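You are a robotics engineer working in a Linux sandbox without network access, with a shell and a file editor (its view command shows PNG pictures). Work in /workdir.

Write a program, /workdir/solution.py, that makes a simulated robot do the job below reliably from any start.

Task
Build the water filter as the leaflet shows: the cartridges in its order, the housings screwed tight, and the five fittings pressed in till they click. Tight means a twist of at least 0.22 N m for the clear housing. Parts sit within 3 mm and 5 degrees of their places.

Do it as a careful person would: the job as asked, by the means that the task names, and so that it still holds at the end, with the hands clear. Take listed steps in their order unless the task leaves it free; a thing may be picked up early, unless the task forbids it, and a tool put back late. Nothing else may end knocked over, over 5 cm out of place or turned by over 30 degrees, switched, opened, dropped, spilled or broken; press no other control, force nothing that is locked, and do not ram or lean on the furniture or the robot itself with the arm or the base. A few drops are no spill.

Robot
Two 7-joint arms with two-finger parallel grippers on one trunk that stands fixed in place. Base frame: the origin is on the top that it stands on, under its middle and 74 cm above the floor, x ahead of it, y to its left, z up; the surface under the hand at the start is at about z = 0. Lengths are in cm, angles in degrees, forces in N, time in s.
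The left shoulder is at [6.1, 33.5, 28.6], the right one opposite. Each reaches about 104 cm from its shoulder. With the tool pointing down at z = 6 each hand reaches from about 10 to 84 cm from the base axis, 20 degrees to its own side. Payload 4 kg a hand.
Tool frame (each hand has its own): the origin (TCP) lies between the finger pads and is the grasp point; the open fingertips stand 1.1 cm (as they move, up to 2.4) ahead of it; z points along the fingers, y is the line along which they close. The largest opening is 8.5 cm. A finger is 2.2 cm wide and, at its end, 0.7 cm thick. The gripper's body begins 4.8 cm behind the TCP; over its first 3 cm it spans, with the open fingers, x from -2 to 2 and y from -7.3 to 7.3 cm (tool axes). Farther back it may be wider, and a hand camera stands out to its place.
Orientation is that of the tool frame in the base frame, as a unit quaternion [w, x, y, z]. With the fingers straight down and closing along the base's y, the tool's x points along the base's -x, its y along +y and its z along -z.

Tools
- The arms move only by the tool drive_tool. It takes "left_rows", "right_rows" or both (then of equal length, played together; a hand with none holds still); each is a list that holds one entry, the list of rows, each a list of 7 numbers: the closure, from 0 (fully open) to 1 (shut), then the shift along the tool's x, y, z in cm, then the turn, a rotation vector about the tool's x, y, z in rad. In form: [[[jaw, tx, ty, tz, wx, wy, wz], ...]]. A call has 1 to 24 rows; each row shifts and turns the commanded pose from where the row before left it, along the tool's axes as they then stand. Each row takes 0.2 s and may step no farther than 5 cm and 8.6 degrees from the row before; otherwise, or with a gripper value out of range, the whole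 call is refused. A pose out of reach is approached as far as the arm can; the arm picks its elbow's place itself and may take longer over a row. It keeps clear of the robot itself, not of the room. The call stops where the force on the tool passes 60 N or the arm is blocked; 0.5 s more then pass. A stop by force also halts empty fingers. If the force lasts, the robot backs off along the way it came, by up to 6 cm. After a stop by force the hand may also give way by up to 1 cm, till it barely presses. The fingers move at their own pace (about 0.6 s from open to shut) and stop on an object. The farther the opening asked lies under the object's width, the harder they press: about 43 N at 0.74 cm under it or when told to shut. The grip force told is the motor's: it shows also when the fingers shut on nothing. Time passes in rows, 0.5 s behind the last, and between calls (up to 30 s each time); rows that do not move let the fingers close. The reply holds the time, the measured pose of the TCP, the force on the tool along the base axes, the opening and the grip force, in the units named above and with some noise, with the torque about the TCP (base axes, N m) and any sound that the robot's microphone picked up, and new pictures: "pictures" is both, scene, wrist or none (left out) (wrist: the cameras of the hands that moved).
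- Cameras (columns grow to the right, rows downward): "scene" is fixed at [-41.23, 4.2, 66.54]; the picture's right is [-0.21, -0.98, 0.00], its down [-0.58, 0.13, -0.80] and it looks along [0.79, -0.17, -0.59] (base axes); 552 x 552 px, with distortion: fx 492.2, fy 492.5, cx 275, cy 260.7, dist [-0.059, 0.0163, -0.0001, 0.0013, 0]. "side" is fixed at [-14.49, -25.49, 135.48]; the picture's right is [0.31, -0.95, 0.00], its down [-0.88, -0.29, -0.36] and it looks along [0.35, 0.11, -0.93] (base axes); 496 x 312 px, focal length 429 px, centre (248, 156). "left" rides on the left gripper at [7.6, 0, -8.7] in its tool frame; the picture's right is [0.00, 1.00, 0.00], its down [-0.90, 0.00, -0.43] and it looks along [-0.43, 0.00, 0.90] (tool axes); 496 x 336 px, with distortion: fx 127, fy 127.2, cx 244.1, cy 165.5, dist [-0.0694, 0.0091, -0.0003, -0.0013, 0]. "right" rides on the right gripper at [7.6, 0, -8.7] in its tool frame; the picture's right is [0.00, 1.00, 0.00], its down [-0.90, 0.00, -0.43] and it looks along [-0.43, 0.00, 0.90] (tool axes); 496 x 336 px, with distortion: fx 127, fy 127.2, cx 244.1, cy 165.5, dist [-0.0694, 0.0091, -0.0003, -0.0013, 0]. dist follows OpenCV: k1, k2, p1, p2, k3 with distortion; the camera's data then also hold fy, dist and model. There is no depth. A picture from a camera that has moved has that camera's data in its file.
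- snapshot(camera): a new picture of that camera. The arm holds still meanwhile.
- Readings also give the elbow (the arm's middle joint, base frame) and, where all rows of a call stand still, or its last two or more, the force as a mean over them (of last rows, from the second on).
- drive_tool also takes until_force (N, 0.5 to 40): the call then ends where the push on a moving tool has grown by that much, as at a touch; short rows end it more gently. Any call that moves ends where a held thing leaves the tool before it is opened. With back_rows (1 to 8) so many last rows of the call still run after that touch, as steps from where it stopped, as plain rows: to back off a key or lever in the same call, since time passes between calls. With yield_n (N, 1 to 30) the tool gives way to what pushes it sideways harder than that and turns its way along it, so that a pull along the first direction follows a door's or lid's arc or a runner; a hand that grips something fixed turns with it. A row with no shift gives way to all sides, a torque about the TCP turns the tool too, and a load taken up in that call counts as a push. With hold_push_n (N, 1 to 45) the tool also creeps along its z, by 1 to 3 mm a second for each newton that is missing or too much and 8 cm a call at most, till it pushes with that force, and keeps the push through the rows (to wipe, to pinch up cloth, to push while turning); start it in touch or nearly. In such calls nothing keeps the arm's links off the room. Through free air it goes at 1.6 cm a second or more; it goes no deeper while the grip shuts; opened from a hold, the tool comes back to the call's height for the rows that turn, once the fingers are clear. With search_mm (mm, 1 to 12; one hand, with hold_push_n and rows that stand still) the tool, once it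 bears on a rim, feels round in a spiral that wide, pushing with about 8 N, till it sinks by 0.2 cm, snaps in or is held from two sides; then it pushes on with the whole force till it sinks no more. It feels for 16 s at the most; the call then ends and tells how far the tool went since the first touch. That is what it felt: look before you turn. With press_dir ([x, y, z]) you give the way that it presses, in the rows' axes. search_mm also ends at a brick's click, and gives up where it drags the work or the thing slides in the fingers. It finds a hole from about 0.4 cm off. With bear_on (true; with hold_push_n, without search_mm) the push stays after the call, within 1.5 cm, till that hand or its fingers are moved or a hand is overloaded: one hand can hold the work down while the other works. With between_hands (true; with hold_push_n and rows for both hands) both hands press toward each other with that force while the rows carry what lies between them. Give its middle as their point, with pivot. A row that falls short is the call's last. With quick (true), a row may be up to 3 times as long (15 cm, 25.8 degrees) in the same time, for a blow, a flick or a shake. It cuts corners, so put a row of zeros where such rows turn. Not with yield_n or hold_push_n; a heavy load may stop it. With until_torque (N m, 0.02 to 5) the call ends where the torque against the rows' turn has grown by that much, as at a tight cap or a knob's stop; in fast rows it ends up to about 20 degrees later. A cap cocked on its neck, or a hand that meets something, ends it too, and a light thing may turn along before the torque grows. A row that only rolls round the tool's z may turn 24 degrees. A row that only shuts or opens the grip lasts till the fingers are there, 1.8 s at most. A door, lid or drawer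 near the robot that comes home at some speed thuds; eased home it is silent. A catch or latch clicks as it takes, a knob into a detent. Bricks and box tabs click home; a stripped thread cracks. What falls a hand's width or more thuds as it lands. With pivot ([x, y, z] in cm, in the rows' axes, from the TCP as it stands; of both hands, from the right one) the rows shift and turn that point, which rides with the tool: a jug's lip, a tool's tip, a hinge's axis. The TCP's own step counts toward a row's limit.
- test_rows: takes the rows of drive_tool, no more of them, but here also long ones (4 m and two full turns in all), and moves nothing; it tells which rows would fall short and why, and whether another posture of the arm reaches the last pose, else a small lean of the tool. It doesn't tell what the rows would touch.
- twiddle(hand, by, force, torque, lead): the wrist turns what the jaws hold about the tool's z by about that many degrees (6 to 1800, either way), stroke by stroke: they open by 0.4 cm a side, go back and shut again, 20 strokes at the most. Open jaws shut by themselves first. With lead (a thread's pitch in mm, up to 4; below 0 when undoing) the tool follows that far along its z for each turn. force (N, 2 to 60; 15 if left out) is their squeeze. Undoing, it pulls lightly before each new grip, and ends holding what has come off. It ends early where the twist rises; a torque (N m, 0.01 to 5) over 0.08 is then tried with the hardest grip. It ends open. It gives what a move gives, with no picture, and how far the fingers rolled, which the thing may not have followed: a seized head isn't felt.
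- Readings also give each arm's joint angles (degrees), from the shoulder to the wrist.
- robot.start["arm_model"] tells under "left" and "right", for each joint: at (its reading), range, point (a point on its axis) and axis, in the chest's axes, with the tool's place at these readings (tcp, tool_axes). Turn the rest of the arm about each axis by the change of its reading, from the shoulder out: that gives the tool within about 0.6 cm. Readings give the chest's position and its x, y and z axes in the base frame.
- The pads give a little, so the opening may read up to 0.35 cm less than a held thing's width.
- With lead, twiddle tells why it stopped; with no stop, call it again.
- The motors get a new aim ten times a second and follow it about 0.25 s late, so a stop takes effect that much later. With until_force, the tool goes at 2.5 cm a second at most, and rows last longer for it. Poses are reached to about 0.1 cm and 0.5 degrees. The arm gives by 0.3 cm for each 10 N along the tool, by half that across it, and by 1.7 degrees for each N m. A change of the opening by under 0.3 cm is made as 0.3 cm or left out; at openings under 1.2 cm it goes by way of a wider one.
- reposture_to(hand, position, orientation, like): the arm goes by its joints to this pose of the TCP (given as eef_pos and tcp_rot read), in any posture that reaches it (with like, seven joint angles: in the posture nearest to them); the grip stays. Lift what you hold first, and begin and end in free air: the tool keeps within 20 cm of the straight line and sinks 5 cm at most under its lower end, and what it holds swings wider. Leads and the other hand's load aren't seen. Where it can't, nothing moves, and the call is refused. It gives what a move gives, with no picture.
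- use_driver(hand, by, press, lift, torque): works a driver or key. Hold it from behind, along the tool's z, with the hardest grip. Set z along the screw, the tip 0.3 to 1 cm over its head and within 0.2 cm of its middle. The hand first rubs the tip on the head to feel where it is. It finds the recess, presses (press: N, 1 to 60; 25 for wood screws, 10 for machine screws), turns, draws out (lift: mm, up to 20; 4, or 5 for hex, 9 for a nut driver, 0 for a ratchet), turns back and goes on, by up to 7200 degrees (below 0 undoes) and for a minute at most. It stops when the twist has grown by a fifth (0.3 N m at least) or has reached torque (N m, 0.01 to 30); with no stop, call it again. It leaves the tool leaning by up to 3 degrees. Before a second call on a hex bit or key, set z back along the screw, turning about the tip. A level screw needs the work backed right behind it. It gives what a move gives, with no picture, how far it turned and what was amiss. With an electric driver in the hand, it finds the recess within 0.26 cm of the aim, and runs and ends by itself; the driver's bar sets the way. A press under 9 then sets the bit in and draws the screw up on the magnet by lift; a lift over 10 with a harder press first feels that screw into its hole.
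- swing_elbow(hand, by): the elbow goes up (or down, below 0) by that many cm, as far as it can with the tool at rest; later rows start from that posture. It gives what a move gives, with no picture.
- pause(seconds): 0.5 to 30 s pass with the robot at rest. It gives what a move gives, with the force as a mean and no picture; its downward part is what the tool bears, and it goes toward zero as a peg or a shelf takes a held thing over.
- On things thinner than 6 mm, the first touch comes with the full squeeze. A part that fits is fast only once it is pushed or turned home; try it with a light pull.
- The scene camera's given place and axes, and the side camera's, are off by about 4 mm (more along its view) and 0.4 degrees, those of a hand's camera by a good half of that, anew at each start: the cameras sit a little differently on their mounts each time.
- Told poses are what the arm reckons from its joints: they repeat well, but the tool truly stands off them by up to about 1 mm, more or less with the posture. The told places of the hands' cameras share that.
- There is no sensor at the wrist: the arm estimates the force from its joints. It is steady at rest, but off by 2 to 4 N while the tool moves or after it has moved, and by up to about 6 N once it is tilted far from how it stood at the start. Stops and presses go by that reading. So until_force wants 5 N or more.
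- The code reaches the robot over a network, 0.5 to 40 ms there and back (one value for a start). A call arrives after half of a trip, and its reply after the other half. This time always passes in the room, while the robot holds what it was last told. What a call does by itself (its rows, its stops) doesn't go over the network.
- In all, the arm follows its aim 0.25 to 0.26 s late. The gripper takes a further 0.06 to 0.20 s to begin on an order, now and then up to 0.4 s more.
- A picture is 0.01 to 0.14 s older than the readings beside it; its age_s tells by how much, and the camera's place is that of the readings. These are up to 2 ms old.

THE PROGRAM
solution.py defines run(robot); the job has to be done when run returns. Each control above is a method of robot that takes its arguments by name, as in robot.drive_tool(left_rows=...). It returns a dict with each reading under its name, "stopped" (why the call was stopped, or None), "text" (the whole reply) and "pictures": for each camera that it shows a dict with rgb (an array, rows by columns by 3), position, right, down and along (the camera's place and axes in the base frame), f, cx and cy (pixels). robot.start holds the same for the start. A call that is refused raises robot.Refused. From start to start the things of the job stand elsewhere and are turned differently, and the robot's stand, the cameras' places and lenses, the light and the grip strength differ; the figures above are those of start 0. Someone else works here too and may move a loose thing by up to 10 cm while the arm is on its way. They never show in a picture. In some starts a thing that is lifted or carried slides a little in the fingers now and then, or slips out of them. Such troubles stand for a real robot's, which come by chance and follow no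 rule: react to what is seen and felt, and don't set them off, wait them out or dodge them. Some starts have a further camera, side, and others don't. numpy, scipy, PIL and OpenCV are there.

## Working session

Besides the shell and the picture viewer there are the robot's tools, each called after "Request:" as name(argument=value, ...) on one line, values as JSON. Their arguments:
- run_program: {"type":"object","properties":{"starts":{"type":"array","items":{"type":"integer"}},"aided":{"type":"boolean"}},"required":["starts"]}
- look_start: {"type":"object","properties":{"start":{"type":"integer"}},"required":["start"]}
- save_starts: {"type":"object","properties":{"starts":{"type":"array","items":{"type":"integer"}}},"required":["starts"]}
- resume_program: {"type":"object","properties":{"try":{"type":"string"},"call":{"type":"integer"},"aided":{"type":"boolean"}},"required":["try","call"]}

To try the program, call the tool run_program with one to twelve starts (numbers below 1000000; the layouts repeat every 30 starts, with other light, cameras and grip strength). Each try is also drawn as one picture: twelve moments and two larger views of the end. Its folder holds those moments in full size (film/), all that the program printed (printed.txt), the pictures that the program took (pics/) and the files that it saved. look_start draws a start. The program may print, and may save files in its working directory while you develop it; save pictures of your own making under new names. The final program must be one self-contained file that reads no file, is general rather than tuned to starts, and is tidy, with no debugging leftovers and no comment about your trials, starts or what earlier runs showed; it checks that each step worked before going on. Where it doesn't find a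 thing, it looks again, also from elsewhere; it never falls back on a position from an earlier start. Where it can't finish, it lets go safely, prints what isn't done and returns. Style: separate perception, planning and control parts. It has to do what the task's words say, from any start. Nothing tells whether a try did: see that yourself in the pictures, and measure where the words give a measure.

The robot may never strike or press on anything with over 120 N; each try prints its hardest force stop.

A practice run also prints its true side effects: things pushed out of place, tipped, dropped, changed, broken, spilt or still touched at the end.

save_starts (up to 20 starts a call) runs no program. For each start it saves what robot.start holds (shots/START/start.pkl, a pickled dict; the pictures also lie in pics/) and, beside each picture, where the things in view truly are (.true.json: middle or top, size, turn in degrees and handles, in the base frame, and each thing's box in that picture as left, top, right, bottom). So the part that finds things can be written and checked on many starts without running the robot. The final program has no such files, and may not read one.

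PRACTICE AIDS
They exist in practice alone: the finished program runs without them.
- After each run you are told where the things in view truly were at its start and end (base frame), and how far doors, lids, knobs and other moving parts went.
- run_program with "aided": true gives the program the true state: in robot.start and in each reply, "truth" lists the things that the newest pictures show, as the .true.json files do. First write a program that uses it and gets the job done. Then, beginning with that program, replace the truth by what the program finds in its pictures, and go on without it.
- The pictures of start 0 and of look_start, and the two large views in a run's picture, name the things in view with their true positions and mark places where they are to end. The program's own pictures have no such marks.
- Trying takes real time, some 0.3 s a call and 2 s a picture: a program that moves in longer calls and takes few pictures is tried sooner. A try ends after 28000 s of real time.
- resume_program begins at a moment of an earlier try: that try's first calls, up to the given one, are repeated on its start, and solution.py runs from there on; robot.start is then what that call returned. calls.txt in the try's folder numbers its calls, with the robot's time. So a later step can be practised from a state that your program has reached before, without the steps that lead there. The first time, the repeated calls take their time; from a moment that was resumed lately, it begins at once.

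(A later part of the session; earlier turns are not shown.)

Request:
run_program(starts=[72,73,74,75,76,77,78,79,80,81,82,83])

```text
start 72: the program ran to its end; ended at 1952 s after 1117 calls; force stops 0; side effects: none; picture: runs/040_start72/film.png
truly, at the start (base frame, cm): red seal middle [41.2, 38.3, 1.9], turned -98.0 degrees; core tube middle [15.9, 35.1, 5.6], turned -83.0 degrees; white cartridge middle [34.6, 49.4, 3.6], turned -91.0 degrees; grey collar middle [10.1, 8.0, 0.6], turned -74.0 degrees; red seal middle [39.9, 29.4, 1.9], turned -98.0 degrees; core tube middle [21.0, 35.7, 5.6], turned -83.0 degrees; black cartridge middle [54.9, 45.4, 3.6], turned 107.0 degrees; grey collar middle [36.1, 2.8, 0.6], turned 1.0 degrees; red seal middle [38.7, 20.4, 1.9], turned -98.0 degrees; core tube middle [26.2, 36.4, 5.6], turned -83.0 degrees; orange cartridge middle [14.2, 26.1, 3.6], turned 56.0 degrees; grey collar middle [41.5, -28.8, 0.6], turned -174.0 degrees; clear housing middle [6.8, -15.1, 2.9], turned 67.0 degrees; clear housing middle [35.8, -21.5, 5.5], turned -89.0 degrees; clear housing middle [26.1, -32.1, 2.9], turned 111.0 degrees; pressure gauge middle [54.7, -13.6, 1.8], turned -37.0 degrees
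truly, at the end (base frame, cm): red seal middle [31.5, 20.9, 3.0], turned -133.0 degrees; core tube middle [30.9, 12.1, 7.2], turned -58.0 degrees; white cartridge middle [32.3, 29.8, 6.4], turned -149.0 degrees; grey collar middle [31.6, 21.0, 10.6], turned -133.0 degrees; red seal middle [30.9, 12.2, 3.0], turned 117.0 degrees; core tube middle [31.6, 21.0, 7.2], turned -80.0 degrees; black cartridge middle [31.6, 21.0, 6.4], turned 136.0 degrees; grey collar middle [31.0, 12.2, 10.6], turned -55.0 degrees; red seal middle [32.3, 29.8, 3.1], turned -78.0 degrees; core tube middle [32.2, 29.8, 7.2], turned -141.0 degrees; orange cartridge middle [31.0, 12.1, 6.4], turned 76.0 degrees; grey collar middle [32.3, 29.8, 10.6], turned -180.0 degrees; clear housing middle [30.9, 12.2, 8.8], turned -11.0 degrees; clear housing middle [32.2, 29.7, 8.8], turned -106.0 degrees; clear housing middle [31.6, 21.0, 8.8], turned 36.0 degrees; pressure gauge middle [34.7, 36.6, 4.8], turned -94.0 degrees
[1117] The filter is built.

start 73: the program ran to its end; ended at 1736 s after 1001 calls; force stops 0; side effects: none; picture: runs/040_start73/film.png
truly, at the start (base frame, cm): red seal middle [28.0, 10.5, 1.9], turned -43.0 degrees; core tube middle [13.3, -0.1, 5.6], turned -44.0 degrees; white cartridge middle [2.2, -14.5, 3.6], turned 23.0 degrees; grey collar middle [46.3, -49.9, 0.6], turned -114.0 degrees; red seal middle [34.6, 4.3, 1.9], turned -43.0 degrees; core tube middle [16.9, 3.6, 5.6], turned -44.0 degrees; black cartridge middle [9.9, 7.0, 3.6], turned 177.0 degrees; grey collar middle [36.9, -33.9, 0.6], turned 167.0 degrees; red seal middle [41.2, -1.8, 1.9], turned -43.0 degrees; core tube middle [20.4, 7.4, 5.6], turned -44.0 degrees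; orange cartridge middle [-4.7, 7.2, 3.6], turned -13.0 degrees; grey collar middle [25.8, -26.2, 0.6], turned -39.0 degrees; clear housing middle [38.9, -44.6, 2.9], turned 24.0 degrees; clear housing middle [69.4, -40.8, 2.9], turned -104.0 degrees; clear housing middle [54.6, -57.2, 2.9], turned 178.0 degrees; pressure gauge middle [55.6, -29.4, 1.8], turned -92.0 degrees
truly, at the end (base frame, cm): red seal middle [32.8, -13.9, 3.0], turned -55.0 degrees; core tube middle [39.0, -20.2, 7.2], turned 56.0 degrees; white cartridge middle [26.6, -7.7, 6.4], turned 3.0 degrees; grey collar middle [32.8, -14.0, 10.6], turned -86.0 degrees; red seal middle [26.5, -7.8, 3.0], turned -70.0 degrees; core tube middle [26.6, -7.8, 7.2], turned -89.0 degrees; black cartridge middle [32.8, -14.0, 6.4], turned 132.0 degrees; grey collar middle [39.0, -20.2, 10.6], turned 170.0 degrees; red seal middle [39.0, -20.2, 3.0], turned 12.0 degrees; core tube middle [32.8, -14.0, 7.2], turned -62.0 degrees; orange cartridge middle [39.0, -20.3, 6.4], turned 51.0 degrees; grey collar middle [26.6, -7.8, 10.6], turned -25.0 degrees; clear housing middle [26.5, -7.7, 8.8], turned -5.0 degrees; clear housing middle [32.8, -14.0, 8.8], turned 136.0 degrees; clear housing middle [39.0, -20.2, 8.8], turned -47.0 degrees; pressure gauge middle [22.9, -1.5, 4.8], turned -44.0 degrees
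[1001] The filter is built.

start 74: the program ran to its end; ended at 1895 s after 1108 calls; force stops 0; side effects: none; picture: runs/040_start74/film.png
truly, at the start (base frame, cm): red seal middle [43.3, 38.2, 1.9], turned -85.0 degrees; core tube middle [22.1, 39.2, 5.6], turned -93.0 degrees; white cartridge middle [39.9, 53.5, 3.6], turned 2.0 degrees; grey collar middle [7.9, 10.6, 0.6], turned -51.0 degrees; red seal middle [44.1, 29.2, 1.9], turned -85.0 degrees; core tube middle [27.3, 39.0, 5.6], turned -93.0 degrees; black cartridge middle [10.1, 19.0, 3.6], turned -152.0 degrees; grey collar middle [15.3, -30.4, 0.6], turned -13.0 degrees; red seal middle [44.8, 20.3, 1.9], turned -85.0 degrees; core tube middle [32.5, 38.7, 5.6], turned -93.0 degrees; orange cartridge middle [51.5, 55.0, 3.6], turned -28.0 degrees; grey collar middle [39.9, -31.1, 0.6], turned 126.0 degrees; clear housing middle [9.1, -8.4, 2.9], turned 93.0 degrees; clear housing middle [33.8, -20.9, 2.9], turned -92.0 degrees; clear housing middle [15.2, -21.0, 2.9], turned 153.0 degrees; pressure gauge middle [34.8, -11.4, 1.8], turned -162.0 degrees
truly, at the end (base frame, cm): red seal middle [28.0, 20.7, 3.0], turned -43.0 degrees; core tube middle [27.9, 11.9, 7.2], turned -15.0 degrees; white cartridge middle [28.0, 20.7, 6.4], turned 7.0 degrees; grey collar middle [27.9, 12.0, 10.6], turned -152.0 degrees; red seal middle [27.9, 11.9, 3.0], turned -106.0 degrees; core tube middle [27.7, 3.1, 7.2], turned -69.0 degrees; black cartridge middle [28.0, 11.9, 6.4], turned -63.0 degrees; grey collar middle [27.7, 3.1, 10.6], turned -45.0 degrees; red seal middle [27.7, 3.2, 3.0], turned -74.0 degrees; core tube middle [28.0, 20.7, 7.2], turned -144.0 degrees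; orange cartridge middle [27.7, 3.1, 6.4], turned -143.0 degrees; grey collar middle [28.0, 20.8, 10.6], turned 119.0 degrees; clear housing middle [27.9, 11.9, 8.8], turned 156.0 degrees; clear housing middle [28.1, 20.7, 8.8], turned -53.0 degrees; clear housing middle [27.7, 3.1, 8.8], turned 59.0 degrees; pressure gauge middle [30.1, 27.7, 4.8], turned -91.0 degrees
[1108] The filter is built.

start 75: the program ran to its end; ended at 2087 s after 1249 calls; force stops 1, the hardest at 60 N; side effects: none; picture: runs/040_start75/film.png
truly, at the start (base frame, cm): red seal middle [37.0, 37.9, 1.9], turned -88.0 degrees; core tube middle [17.6, 38.6, 5.6], turned -95.0 degrees; white cartridge middle [46.3, 41.1, 3.6], turned 133.0 degrees; grey collar middle [10.3, 4.3, 0.6], turned -152.0 degrees; red seal middle [37.2, 28.9, 1.9], turned -88.0 degrees; core tube middle [22.7, 38.1, 5.6], turned -95.0 degrees; black cartridge middle [30.3, 48.2, 3.6], turned 69.0 degrees; grey collar middle [25.0, -26.1, 0.6], turned -33.0 degrees; red seal middle [37.5, 19.9, 1.9], turned -88.0 degrees; core tube middle [27.9, 37.6, 5.6], turned -95.0 degrees; orange cartridge middle [41.8, 55.3, 3.6], turned 4.0 degrees; grey collar middle [9.2, 10.6, 0.6], turned 91.0 degrees; clear housing middle [6.4, -16.0, 2.9], turned -130.0 degrees; clear housing middle [19.5, -22.6, 2.9], turned -81.0 degrees; clear housing middle [35.3, -28.1, 2.9], turned -160.0 degrees; pressure gauge middle [42.4, 8.2, 1.8], turned 60.0 degrees
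truly, at the end (base frame, cm): red seal middle [23.1, 12.2, 3.0], turned -72.0 degrees; core tube middle [22.6, 3.5, 7.2], turned -92.0 degrees; white cartridge middle [23.7, 21.0, 6.4], turned 134.0 degrees; grey collar middle [22.7, 3.5, 10.6], turned -144.0 degrees; red seal middle [22.6, 3.4, 3.1], turned -121.0 degrees; core tube middle [23.1, 12.3, 7.2], turned -120.0 degrees; black cartridge middle [23.1, 12.2, 6.4], turned 34.0 degrees; grey collar middle [23.1, 12.2, 10.6], turned 86.0 degrees; red seal middle [23.8, 21.1, 3.0], turned -122.0 degrees; core tube middle [23.7, 21.0, 7.2], turned -142.0 degrees; orange cartridge middle [22.7, 3.5, 6.4], turned 38.0 degrees; grey collar middle [23.8, 21.0, 10.6], turned 32.0 degrees; clear housing middle [23.2, 12.3, 8.8], turned 0.0 degrees; clear housing middle [22.6, 3.5, 8.8], turned 77.0 degrees; clear housing middle [23.8, 21.0, 8.8], turned -39.0 degrees; pressure gauge middle [26.2, 27.9, 4.8], turned -94.0 degrees
[1249] The filter is built.

start 76: the program ran to its end; ended at 2227 s after 1371 calls; force stops 0; side effects: none; picture: runs/040_start76/film.png
truly, at the start (base frame, cm): red seal middle [45.8, 49.9, 1.9], turned -95.0 degrees; core tube middle [24.9, 52.6, 5.6], turned -109.0 degrees; white cartridge middle [45.9, 57.7, 3.6], turned 72.0 degrees; grey collar middle [35.0, -22.6, 0.6], turned -162.0 degrees; red seal middle [45.1, 41.0, 1.9], turned -95.0 degrees; core tube middle [29.8, 50.9, 5.6], turned -109.0 degrees; black cartridge middle [15.0, 45.3, 3.6], turned 134.0 degrees; grey collar middle [37.3, 23.3, 0.6], turned 69.0 degrees; red seal middle [44.4, 32.0, 1.9], turned -95.0 degrees; core tube middle [34.8, 49.2, 5.6], turned -109.0 degrees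; orange cartridge middle [28.1, 60.0, 3.6], turned 67.0 degrees; grey collar middle [34.2, -7.1, 0.6], turned 123.0 degrees; clear housing middle [21.7, -27.4, 2.9], turned 74.0 degrees; clear housing middle [3.7, 17.3, 2.9], turned 75.0 degrees; clear housing middle [24.0, -8.1, 2.9], turned 73.0 degrees; pressure gauge middle [44.9, -10.8, 1.8], turned 89.0 degrees
truly, at the end (base frame, cm): red seal middle [26.9, 30.8, 3.0], turned -69.0 degrees; core tube middle [27.4, 22.0, 7.2], turned -125.0 degrees; white cartridge middle [27.1, 30.8, 6.4], turned 68.0 degrees; grey collar middle [27.4, 22.0, 10.6], turned -178.0 degrees; red seal middle [27.6, 13.2, 3.0], turned -90.0 degrees; core tube middle [27.0, 30.8, 7.2], turned -100.0 degrees; black cartridge middle [27.4, 22.0, 6.4], turned 82.0 degrees; grey collar middle [27.7, 13.2, 10.6], turned 43.0 degrees; red seal middle [27.3, 22.0, 3.0], turned -62.0 degrees; core tube middle [27.7, 13.2, 7.2], turned 172.0 degrees; orange cartridge middle [27.7, 13.2, 6.4], turned -33.0 degrees; grey collar middle [27.0, 30.8, 10.6], turned -157.0 degrees; clear housing middle [27.0, 30.8, 8.8], turned -102.0 degrees; clear housing middle [27.7, 13.2, 8.8], turned -13.0 degrees; clear housing middle [27.3, 22.0, 8.8], turned -6.0 degrees; pressure gauge middle [28.6, 37.9, 4.8], turned -86.0 degrees
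[1371] The filter is built.

start 77: the program ran to its end; ended at 2196 s after 1247 calls; force stops 0; side effects: none; picture: runs/040_start77/film.png
truly, at the start (base frame, cm): red seal middle [43.0, 6.5, 1.9], turned -90.0 degrees; core tube middle [14.0, 6.7, 5.6], turned -67.0 degrees; white cartridge middle [43.4, 19.1, 3.6], turned 80.0 degrees; grey collar middle [49.4, -32.3, 0.6], turned -67.0 degrees; red seal middle [43.0, -2.5, 1.9], turned -90.0 degrees; core tube middle [18.8, 8.7, 5.6], turned -67.0 degrees; black cartridge middle [41.8, 32.1, 3.6], turned -115.0 degrees; grey collar middle [33.2, -47.2, 0.6], turned 74.0 degrees; red seal middle [43.0, -11.5, 1.9], turned -90.0 degrees; core tube middle [23.6, 10.7, 5.6], turned -67.0 degrees; orange cartridge middle [29.2, 19.0, 3.6], turned 144.0 degrees; grey collar middle [15.3, -44.1, 0.6], turned 155.0 degrees; clear housing middle [15.2, -63.2, 2.9], turned 45.0 degrees; clear housing middle [50.9, -55.8, 2.9], turned 176.0 degrees; clear housing middle [4.0, -45.1, 2.9], turned -178.0 degrees; pressure gauge middle [14.5, -31.7, 1.8], turned -141.0 degrees
truly, at the end (base frame, cm): red seal middle [28.7, -26.7, 3.0], turned -31.0 degrees; core tube middle [28.7, -26.7, 7.2], turned 57.0 degrees; white cartridge middle [28.8, -9.1, 6.4], turned 23.0 degrees; red seal middle [28.7, -17.8, 3.0], turned -129.0 degrees; core tube middle [28.7, -17.9, 7.2], turned -39.0 degrees; black cartridge middle [28.8, -17.8, 6.4], turned 166.0 degrees; grey collar middle [28.8, -9.1, 10.6], turned 129.0 degrees; red seal middle [28.7, -9.1, 3.0], turned -95.0 degrees; core tube middle [28.7, -9.0, 7.2], turned 19.0 degrees; orange cartridge middle [28.7, -26.7, 6.4], turned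 137.0 degrees; grey collar middle [28.7, -26.6, 10.6], turned -175.0 degrees; clear housing middle [28.7, -9.1, 8.8], turned 96.0 degrees; clear housing middle [28.7, -17.9, 8.8], turned 109.0 degrees; clear housing middle [28.6, -26.7, 8.8], turned -106.0 degrees; pressure gauge middle [30.6, -2.1, 4.8], turned -90.0 degrees; blue hose connector middle [25.2, -2.1, 5.4], turned -27.0 degrees
[1247] The filter is built.

start 78: the program ran to its end; ended at 1775 s after 1058 calls; force stops 0; side effects: none; picture: runs/040_start78/film.png
truly, at the start (base frame, cm): red seal middle [44.5, 51.6, 1.9], turned -96.0 degrees; core tube middle [23.3, 45.8, 5.6], turned -94.0 degrees; white cartridge middle [4.1, 44.7, 3.6], turned 123.0 degrees; grey collar middle [12.8, 11.6, 0.6], turned -75.0 degrees; red seal middle [43.7, 42.7, 1.9], turned -96.0 degrees; core tube middle [28.5, 45.5, 5.6], turned -94.0 degrees; black cartridge middle [21.3, 57.2, 3.6], turned 71.0 degrees; grey collar middle [8.6, 20.5, 0.6], turned -39.0 degrees; red seal middle [42.8, 33.7, 1.9], turned -96.0 degrees; core tube middle [33.7, 45.2, 5.6], turned -94.0 degrees; orange cartridge middle [29.4, 56.6, 3.6], turned 9.0 degrees; grey collar middle [34.7, -27.3, 0.6], turned -104.0 degrees; clear housing middle [14.9, -22.5, 2.9], turned -66.0 degrees; clear housing middle [35.4, -3.2, 2.9], turned -17.0 degrees; clear housing middle [14.0, -9.3, 2.9], turned -6.0 degrees; pressure gauge middle [36.6, 20.2, 1.8], turned -104.0 degrees
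truly, at the end (base frame, cm): red seal middle [28.4, 31.1, 3.0], turned 44.0 degrees; core tube middle [28.5, 13.5, 7.2], turned 177.0 degrees; white cartridge middle [28.4, 31.1, 6.4], turned 80.0 degrees; grey collar middle [28.5, 22.3, 10.6], turned -106.0 degrees; red seal middle [28.4, 22.2, 3.1], turned -63.0 degrees; core tube middle [28.4, 22.4, 7.2], turned -170.0 degrees; black cartridge middle [28.4, 22.3, 6.4], turned 41.0 degrees; grey collar middle [28.5, 13.5, 10.6], turned -20.0 degrees; red seal middle [28.5, 13.5, 3.1], turned -109.0 degrees; core tube middle [28.4, 31.1, 7.2], turned -112.0 degrees; orange cartridge middle [28.5, 13.4, 6.4], turned 38.0 degrees; grey collar middle [28.4, 31.1, 10.6], turned -27.0 degrees; clear housing middle [28.4, 22.3, 8.8], turned -172.0 degrees; clear housing middle [28.5, 13.5, 8.8], turned 23.0 degrees; clear housing middle [28.4, 31.1, 8.8], turned -98.0 degrees; pressure gauge middle [30.3, 38.1, 4.8], turned -90.0 degrees
[1058] The filter is built.

start 79: the program ran to its end; ended at 1963 s after 1163 calls; force stops 0; side effects: none; picture: runs/040_start79/film.png
truly, at the start (base frame, cm): red seal middle [40.9, 32.2, 1.9], turned -88.0 degrees; core tube middle [17.1, 28.1, 5.6], turned -99.0 degrees; white cartridge middle [13.7, 13.7, 3.6], turned -68.0 degrees; grey collar middle [34.5, -28.2, 0.6], turned -109.0 degrees; red seal middle [41.3, 23.2, 1.9], turned -88.0 degrees; core tube middle [22.2, 27.3, 5.6], turned -99.0 degrees; black cartridge middle [18.1, 43.7, 3.6], turned -13.0 degrees; grey collar middle [26.3, -24.8, 0.6], turned -130.0 degrees; red seal middle [41.6, 14.2, 1.9], turned -88.0 degrees; core tube middle [27.4, 26.5, 5.6], turned -99.0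 degrees; orange cartridge middle [15.2, 7.3, 3.6], turned 164.0 degrees; grey collar middle [50.4, -26.2, 0.6], turned -37.0 degrees; clear housing middle [5.4, -14.5, 2.9], turned 146.0 degrees; clear housing middle [23.3, -42.7, 2.9], turned -106.0 degrees; clear housing middle [43.1, -42.4, 2.9], turned 94.0 degrees; pressure gauge middle [49.2, -11.9, 1.8], turned -70.0 degrees
truly, at the end (base frame, cm): red seal middle [28.3, -6.8, 3.0], turned -118.0 degrees; core tube middle [28.4, 2.0, 7.2], turned 110.0 degrees; white cartridge middle [28.7, 10.9, 6.4], turned -123.0 degrees; grey collar middle [28.3, -6.8, 10.6], turned -69.0 degrees; red seal middle [28.4, 2.0, 3.0], turned -163.0 degrees; core tube middle [28.3, -6.8, 7.2], turned -45.0 degrees; black cartridge middle [28.4, 2.1, 6.4], turned -69.0 degrees; grey collar middle [28.4, 2.0, 10.6], turned -114.0 degrees; red seal middle [28.7, 10.8, 3.0], turned -35.0 degrees; core tube middle [28.7, 10.9, 7.2], turned -71.0 degrees; orange cartridge middle [28.2, -6.7, 6.4], turned 121.0 degrees; grey collar middle [28.7, 10.8, 10.6], turned -28.0 degrees; clear housing middle [28.3, -6.8, 8.8], turned 175.0 degrees; clear housing middle [28.5, 2.0, 8.8], turned 126.0 degrees; clear housing middle [28.6, 10.8, 8.8], turned 37.0 degrees; pressure gauge middle [30.7, 17.8, 4.8], turned -91.0 degrees
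[1163] The filter is built.

start 80: the program ran to its end; ended at 1819 s after 1062 calls; force stops 0; side effects: none; picture: runs/040_start80/film.png
truly, at the start (base frame, cm): red seal middle [41.1, 36.9, 1.9], turned -88.0 degrees; core tube middle [23.0, 38.1, 5.6], turned -102.0 degrees; white cartridge middle [36.0, 48.2, 3.6], turned -21.0 degrees; grey collar middle [10.3, 7.4, 0.6], turned 8.0 degrees; red seal middle [41.4, 27.9, 1.9], turned -88.0 degrees; core tube middle [28.1, 37.0, 5.6], turned -102.0 degrees; black cartridge middle [18.1, 47.5, 3.6], turned 139.0 degrees; grey collar middle [13.0, 17.4, 0.6], turned -156.0 degrees; red seal middle [41.6, 18.9, 1.9], turned -88.0 degrees; core tube middle [33.2, 35.9, 5.6], turned -102.0 degrees; orange cartridge middle [57.7, 37.7, 3.6], turned -157.0 degrees; grey collar middle [52.3, -14.4, 0.6], turned 9.0 degrees; clear housing middle [51.0, -23.6, 2.9], turned -83.0 degrees; clear housing middle [25.9, -11.2, 2.9], turned 179.0 degrees; clear housing middle [30.2, -25.5, 2.9], turned 161.0 degrees; pressure gauge middle [37.8, 10.6, 1.8], turned -150.0 degrees
truly, at the end (base frame, cm): red seal middle [28.1, 12.1, 3.0], turned -110.0 degrees; core tube middle [28.0, 3.3, 7.2], turned -47.0 degrees; white cartridge middle [28.1, 20.9, 6.4], turned -99.0 degrees; grey collar middle [28.1, 20.8, 10.6], turned -58.0 degrees; red seal middle [28.1, 3.2, 3.0], turned -64.0 degrees; core tube middle [28.1, 12.0, 7.2], turned -111.0 degrees; black cartridge middle [28.1, 12.1, 6.4], turned 109.0 degrees; grey collar middle [28.1, 3.3, 10.6], turned 173.0 degrees; red seal middle [28.2, 20.9, 3.0], turned -50.0 degrees; core tube middle [28.1, 20.9, 7.2], turned -134.0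 degrees; orange cartridge middle [28.0, 3.3, 6.4], turned -176.0 degrees; grey collar middle [28.1, 12.0, 10.6], turned 3.0 degrees; clear housing middle [28.2, 20.9, 8.8], turned -89.0 degrees; clear housing middle [28.1, 3.3, 8.8], turned -166.0 degrees; clear housing middle [28.1, 12.1, 8.8], turned -53.0 degrees; pressure gauge middle [30.1, 27.9, 4.8], turned -91.0 degrees
[1062] The filter is built.

start 81: the program ran to its end; ended at 2935 s after 1554 calls; force stops 0; side effects: filter dome2 on the floor; picture: runs/040_start81/film.png
truly, at the start (base frame, cm): red seal middle [44.2, 29.2, 1.9], turned -94.0 degrees; core tube middle [25.2, 31.5, 5.6], turned -100.0 degrees; white cartridge middle [18.0, 29.0, 3.6], turned -79.0 degrees; grey collar middle [32.0, -41.6, 0.6], turned 158.0 degrees; red seal middle [43.6, 20.2, 1.9], turned -94.0 degrees; core tube middle [30.3, 30.6, 5.6], turned -100.0 degrees; black cartridge middle [33.3, 43.8, 3.6], turned 153.0 degrees; grey collar middle [42.0, -30.9, 0.6], turned 150.0 degrees; red seal middle [43.0, 11.3, 1.9], turned -94.0 degrees; core tube middle [35.5, 29.7, 5.6], turned -100.0 degrees; orange cartridge middle [40.3, 38.5, 3.6], turned -94.0 degrees; grey collar middle [16.3, -14.3, 0.6], turned 86.0 degrees; clear housing middle [17.8, -26.9, 2.9], turned -165.0 degrees; clear housing middle [58.6, -23.2, 2.9], turned -98.0 degrees; clear housing middle [40.4, -46.1, 2.9], turned 88.0 degrees; pressure gauge middle [12.4, 6.3, 1.8], turned 146.0 degrees
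truly, at the end (base frame, cm): red seal middle [28.2, 2.4, 3.0], turned -111.0 degrees; core tube middle [28.2, 2.4, 7.2], turned -139.0 degrees; white cartridge middle [28.5, 11.2, 6.4], turned -134.0 degrees; grey collar middle [28.0, -6.3, 10.6], turned 161.0 degrees; red seal middle [28.0, -6.4, 3.1], turned -114.0 degrees; core tube middle [28.0, -6.4, 7.2], turned -61.0 degrees; black cartridge middle [28.1, 2.5, 6.4], turned 63.0 degrees; grey collar middle [28.1, 2.4, 10.6], turned 119.0 degrees; red seal middle [28.5, 11.2, 3.0], turned -75.0 degrees; core tube middle [28.5, 11.2, 7.2], turned -167.0 degrees; orange cartridge middle [28.0, -6.3, 6.4], turned -141.0 degrees; grey collar middle [28.4, 11.2, 10.6], turned 109.0 degrees; clear housing middle [28.4, 11.2, 8.8], turned -41.0 degrees; clear housing middle [28.2, 2.4, 8.8], turned 177.0 degrees; clear housing middle [-98.1, -60.6, -71.1], turned 56.0 degrees; pressure gauge middle [30.5, 18.1, 4.8], turned -90.0 degrees

start 82: the program ran to its end; ended at 1837 s after 1109 calls; force stops 1, the hardest at 60 N; side effects: none; picture: runs/040_start82/film.png
truly, at the start (base frame, cm): red seal middle [41.6, 28.3, 1.9], turned -93.0 degrees; core tube middle [20.8, 25.5, 5.6], turned -84.0 degrees; white cartridge middle [13.8, 18.7, 3.6], turned 108.0 degrees; grey collar middle [26.4, -44.0, 0.6], turned 68.0 degrees; red seal middle [41.2, 19.3, 1.9], turned -93.0 degrees; core tube middle [25.9, 26.1, 5.6], turned -84.0 degrees; black cartridge middle [34.7, 36.4, 3.6], turned 63.0 degrees; grey collar middle [31.6, -27.1, 0.6], turned -13.0 degrees; red seal middle [40.8, 10.3, 1.9], turned -93.0 degrees; core tube middle [31.1, 26.6, 5.6], turned -84.0 degrees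; orange cartridge middle [21.6, 41.6, 3.6], turned -173.0 degrees; grey collar middle [17.1, -18.9, 0.6], turned -52.0 degrees; clear housing middle [20.7, -28.4, 2.9], turned -10.0 degrees; clear housing middle [12.5, -4.8, 2.9], turned 63.0 degrees; clear housing middle [41.0, -44.6, 2.9], turned -152.0 degrees; pressure gauge middle [49.2, -10.6, 1.8], turned 54.0 degrees
truly, at the end (base frame, cm): red seal middle [26.7, -6.7, 3.0], turned -127.0 degrees; core tube middle [26.8, -6.7, 7.2], turned -71.0 degrees; white cartridge middle [27.9, 10.9, 6.4], turned 86.0 degrees; grey collar middle [26.7, -6.7, 10.6], turned 166.0 degrees; red seal middle [27.8, 10.8, 3.0], turned -84.0 degrees; core tube middle [27.9, 10.8, 7.2], turned -93.0 degrees; black cartridge middle [27.2, 2.1, 6.4], turned -29.0 degrees; grey collar middle [27.8, 10.8, 10.6], turned 73.0 degrees; red seal middle [27.2, 2.1, 3.0], turned -126.0 degrees; core tube middle [27.2, 2.1, 7.2], turned -96.0 degrees; orange cartridge middle [26.8, -6.6, 6.4], turned 81.0 degrees; grey collar middle [27.2, 2.1, 10.6], turned -73.0 degrees; clear housing middle [27.8, 10.8, 8.8], turned 71.0 degrees; clear housing middle [26.8, -6.7, 8.8], turned -64.0 degrees; clear housing middle [27.3, 2.0, 8.8], turned 118.0 degrees; pressure gauge middle [30.1, 17.7, 4.8], turned -92.0 degrees
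[1109] The filter is built.

start 83: the program ran to its end; ended at 1755 s after 990 calls; force stops 0; side effects: none; picture: runs/040_start83/film.png
truly, at the start (base frame, cm): red seal middle [46.0, 24.4, 1.9], turned -95.0 degrees; core tube middle [23.9, 25.5, 5.6], turned -79.0 degrees; white cartridge middle [48.7, 34.3, 3.6], turned 61.0 degrees; grey collar middle [12.6, -24.3, 0.6], turned 50.0 degrees; red seal middle [45.2, 15.4, 1.9], turned -95.0 degrees; core tube middle [29.0, 26.5, 5.6], turned -79.0 degrees; black cartridge middle [34.1, 46.2, 3.6], turned -169.0 degrees; grey collar middle [12.3, -6.5, 0.6], turned 49.0 degrees; red seal middle [44.5, 6.5, 1.9], turned -95.0 degrees; core tube middle [34.1, 27.5, 5.6], turned -79.0 degrees; orange cartridge middle [16.1, 13.2, 3.6], turned 154.0 degrees; grey collar middle [36.7, -0.6, 0.6], turned 108.0 degrees; clear housing middle [29.4, -27.9, 2.9], turned 175.0 degrees; clear housing middle [44.3, -37.8, 2.9], turned -151.0 degrees; clear housing middle [21.3, -44.3, 2.9], turned -115.0 degrees; pressure gauge middle [49.0, -14.9, 1.8], turned -92.0 degrees
truly, at the end (base frame, cm): red seal middle [28.2, 1.9, 3.0], turned -131.0 degrees; core tube middle [28.5, 10.7, 7.2], turned -89.0 degrees; white cartridge middle [28.5, 10.7, 6.4], turned -6.0 degrees; grey collar middle [28.1, -6.9, 10.6], turned 18.0 degrees; red seal middle [28.4, 10.7, 3.0], turned -61.0 degrees; core tube middle [28.3, 2.0, 7.2], turned -85.0 degrees; black cartridge middle [28.3, 1.9, 6.4], turned 107.0 degrees; grey collar middle [28.4, 10.7, 10.6], turned 27.0 degrees; red seal middle [28.1, -6.8, 3.0], turned -103.0 degrees; core tube middle [28.1, -6.9, 7.2], turned -135.0 degrees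; orange cartridge middle [28.1, -6.9, 6.4], turned 122.0 degrees; grey collar middle [28.2, 2.0, 10.6], turned 128.0 degrees; clear housing middle [28.1, -6.8, 8.8], turned 21.0 degrees; clear housing middle [28.5, 10.8, 8.8], turned 158.0 degrees; clear housing middle [28.3, 2.0, 8.8], turned 143.0 degrees; pressure gauge middle [30.5, 17.7, 4.8], turned -91.0 degrees
[990] The filter is built.
```

```bash
cd /workdir/dev; for s in 72 73 74 75 76 77 78 79 80 81 82 83; do r=040_start$s; echo "== $s $(grep FINAL ../runs/$r/log.txt | grep -v LOOK | tr '\n' ' ') thuds $(grep -c thud ../runs/$r/log.txt) snaps $(grep -c 'heard.*snap' ../runs/$r/log.txt)"; awk '/^ *#[0-9]/{n=$1} /PRINT/{print n, substr($0,7,110)}' ../runs/$r/log.txt | uniq -f1 -c; done
```

```text
== 72 FINAL knob -1.3 FINAL gauge 0.3 FINAL tap -1.7 score 0.24  thuds 0 snaps 5
      1 #401 the collar of socket 1: the grip missed
      2 #413 the collar of socket 1: the part is no longer where it was
      3 #519 the collar of socket 3: the part is no longer where it was
      1 #1117 The filter is built.
== 73 FINAL knob 1.4 FINAL gauge 0.8 FINAL tap 0.5 score 0.25  thuds 0 snaps 5
      1 #873 the tap: the part slipped out
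      1 #1001 The filter is built.
== 74 FINAL knob -3.2 FINAL gauge -1.0 FINAL tap -2.5 score 0.28  thuds 0 snaps 5
      1 #170 the seal of socket 3: the left arm was stopped on its way: stopped in row 4 (left hand): the held thing left t
      1 #271 the tube of socket 2: the fingers met something
      1 #589 the housing of socket 1: the left arm was stopped on its way: stopped in row 7 (left hand): the held thing lef
      1 #1108 The filter is built.
== 75 FINAL knob 2.2 FINAL gauge -0.1 FINAL tap -2.7 score 0.30  thuds 0 snaps 5
      1 #534 the collar of socket 2: it doesn't find the way onto its seat
      1 #921 the housing of socket 3: it isn't down and tight
      1 #1249 The filter is built.
== 76 FINAL knob 0.8 FINAL gauge 1.2 FINAL tap -0.8 score 0.23  thuds 0 snaps 5
      1 #84 the seal of socket 1: the left arm was stopped on its way: stopped in row 14 (left hand): the held thing left 
      1 #188 the seal of socket 1: it sits askew
      1 #562 the collar of socket 2: the grip missed
      1 #584 the collar of socket 2: the part is no longer where it was
      1 #1114 the connector: the connector isn't on its seat
      1 #1127 the connector: the part is no longer where it was
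      1 #1371 The filter is built.
== 77 FINAL knob -3.0 FINAL gauge -0.4 FINAL tap -3.9 score 0.28  thuds 0 snaps 5
      1 #486 the collar of socket 1: it doesn't find the way onto its seat
      1 #1070 the tap: the tap isn't on its seat
      1 #1247 The filter is built.
== 78 FINAL knob 0.0 FINAL gauge 0.3 FINAL tap -0.3 score 0.22  thuds 0 snaps 5
      1 #353 the orange cartridge of socket 3: the part is no longer where it was
      1 #921 the tap: the right hand finds no way
      1 #1058 The filter is built.
== 79 FINAL knob -2.4 FINAL gauge -1.0 FINAL tap -3.9 score 0.33  thuds 0 snaps 5
      1 #477 the collar of socket 1: it doesn't find the way onto its seat
      1 #1163 The filter is built.
== 80 FINAL knob -0.4 FINAL gauge -0.5 FINAL tap 3.4 score 0.21  thuds 0 snaps 5
      1 #321 the white cartridge of socket 1: the part is no longer where it was
      1 #645 the housing of socket 3: the part slipped as it was lifted
      1 #1062 The filter is built.
== 81 FINAL knob -1.6 FINAL gauge 1.1 FINAL tap -0.1 score 0.32  thuds 2 snaps 5
      1 #353 the orange cartridge of socket 3: the part slipped as it was lifted
      1 #487 the housing of socket 1: the part is no longer where it was
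      1 #518 the housing of socket 1: the left arm was stopped on its way: stopped in row 5 (left hand): the held thing lef
      1 #597 the housing of socket 1: the left arm was stopped on its way: stopped in row 6 (left hand): the held thing lef
     12 #816 the housing of socket 3: it can't be found
      1 #1242 GAVE UP the housing of socket 3
      1 #1554 Not done: the housing of socket 3.
== 82 FINAL knob -0.4 FINAL gauge 0.6 FINAL tap -1.3 score 0.35  thuds 0 snaps 5
      1 #346 the black cartridge of socket 2: the part slipped as it was lifted
      1 #1025 the knob: it has slid off its seat
      1 #1109 The filter is built.
== 83 FINAL knob -0.7 FINAL gauge 0.1 FINAL tap -0.9 score 0.29  thuds 0 snaps 5
      1 #990 The filter is built.
```

```bash
cd /workdir/dev; ./lg 040_start81 470 640 s | cut -c1-220 | head -150
```

```text
down [-0.01 0.07 10. ] force [0. -0.4 4.6] tips 10.41
collar 0.49 bare 0.50
inspect collar score 0.49 off [-0. 0.08 -0. ] lean 0.0
SEAT 12 the housing of socket 1 call 475 t 635 cpu 46
locate housing score 0.02 newest 0.02 lean 90 at [42.28 -48.02 2.8 ] moved [2.12 -1.81 -0. ]
leaning 0.02 lean 88
locate housing score 0.02 newest 0.02 lean 90 at [42.65 -47.86 2.8 ] moved [2.5 -1.65 -0. ]
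leaning 0.01 lean 89
locate housing score 0.01 newest 0.00 lean 90 at [40.53 -48.79 2.8 ] moved [0.37 -2.58 -0. ]
manifold anew 0.33 moved [-0.07 2.22] -12.86 TAKEN
PRINT the housing of socket 1: the part is no longer where it was
remedy raise_elbow right
locate housing score 0.33 newest 0.30 lean 90 at [47.06 -48.36 2.8 ] moved [-0.07 -0.02 -0. ]
leaning 0.39 lean 90
locate housing score 0.38 newest 0.34 lean 90 at [47.07 -48.37 2.8 ] moved [0.01 -0.01 -0. ]
take housing right cost 6.0 pitch 45 width 5.66 open 7.9 via [15.52 -2.31 0. ]
grasp width 5.68 of 5.66 error [0.01 0.05 -0.19] force [4.1 2.4 1.6] grip 56.2
in hand 0.38 free 0.80 change [0.06 -0. -0.19] pitch -0.4 width 5.68
#504 r n5 {uf7.0} t684 p[16.24,-1.57,6.29] F[-0.3,2.8,2.3] w5.68 !r5 touch; the commanded pose now lies on the row's line,as far along as the tool got
locate housing score 0.46 newest 0.42 lean 0 at [15.64 -2.27 5.51] moved [0.04 -0. 0. ]
leaning 0.50 lean 2
locate housing score 0.50 newest 0.51 lean 0 at [15.64 -2.28 5.51] moved [-0. -0. 0.]
take housing left cost 1.8 pitch 0 width 3.4 open 5.6 via None
grasp width 3.28 of 3.40 error [-0.02 -0.01 0.01] force [-2. -2.3 0. ] grip 55.7
#518 l n10 t705 p[21.61,4.84,22.36] F[-2.2,-1.3,0.7] w0.0 heard: thud | !r5 the held thing left the tool
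PRINT the housing of socket 1: the left arm was stopped on its way: !r5 the held thing left the tool
#520 l n5 t707 p[21.65,7.68,16.79] F[-3.2,-0.4,1.3] w0.0 heard: thud,thud,thud,thud
manifold anew 0.38 moved [0.37 -2.11] 12.64 TAKEN
tumble housing 0.10 at [36.36 -13.66 4.36] lean 115
remedy raise_elbow right
tumble housing 0.10 at [58.44 -32.06 3.19] lean 92
locate housing score 0.68 newest 0.61 lean 90 at [58.63 -23.23 2.8 ] moved [0.11 -0.07 -0. ]
leaning 0.49 lean 90
locate housing score 0.48 newest 0.30 lean 90 at [58.59 -23.22 2.8 ] moved [-0.04 0.02 0. ]
take housing right cost 6.0 pitch 45 width 5.66 open 7.9 via [15.52 -2.31 0. ]
grasp width 5.68 of 5.66 error [0.09 0.05 0.02] force [-0.5 1.3 1.8] grip 55.8
in hand 0.31 free 0.31 change [-0. -0. -0.] pitch -0.0 width 5.68
#583 r n5 {uf7.0} t834 p[15.87,-1.31,6.15] F[1.7,2.6,2.7] w5.68 !r5 touch; the commanded pose now lies on the row's line,as far along as the tool got
locate housing score 0.46 newest 0.41 lean 0 at [15.74 -2.1 5.51] moved [0.16 0.12 0. ]
leaning 0.50 lean 2
locate housing score 0.50 newest 0.51 lean 0 at [15.75 -2.1 5.51] moved [0.01 -0. 0. ]
take housing left cost 1.7 pitch 0 width 3.4 open 5.6 via None
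grasp width 3.28 of 3.40 error [0.02 0.05 -0.01] force [-2.8 0.2 2.5] grip 56.0
#597 l n6 t860 p[21.2,7.96,17.41] F[-2.8,0.3,0.6] w0.0 !r6 the held thing left the tool
PRINT the housing of socket 1: the left arm was stopped on its way: !r6 the held thing left the tool
tumble housing 0.23 at [12.86 -14.29 2.82] lean 91
locate housing score 0.37 newest 0.33 lean 90 at [17.72 -26.93 2.8 ] moved [-0.12 -0.18 0. ]
leaning 0.40 lean 91
locate housing score 0.43 newest 0.47 lean 90 at [17.8 -26.9 2.8] moved [0.08 0.03 0. ]
take housing left cost 6.5 pitch 60 width 5.66 open 7.9 via [43.11 45.13 0. ]
grasp width 5.68 of 5.66 error [0.06 0.01 -0.05] force [0.8 -2.2 0.2] grip 55.4
in hand 0.45 free 0.45 change [0. -0. 0.] pitch 0.0 width 5.68
#623 l n5 {uf7.0} t911 p[43.25,43.88,6.28] F[-3.2,-1.5,2.3] w5.68 !r5 touch; the commanded pose now lies on the row's line,as far along as the tool got
locate housing score 0.33 newest 0.29 lean 0 at [43.08 45.1 5.51] moved [-0.04 0.04 -0. ]
leaning 0.43 lean 3
locate housing score 0.39 newest 0.48 lean 0 at [43.1 45.03 5.51] moved [0.02 -0.07 -0. ]
take housing left cost 1.7 pitch 0 width 3.4 open 5.6 via None
grasp width 3.32 of 3.40 error [0.01 0.04 -0.04] force [1.3 -0.7 1.1] grip 55.6
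in hand 0.37 free 0.37 change [-0. 0. 0.] pitch -0.0 width 3.32
collar 0.27 bare 0.36
inspect collar score 0.27 off [0.07 0.06 -0. ] lean 0.0
in hand 0.42 free 0.42 change [0. -0. 0.] pitch -0.0 width 3.32
```

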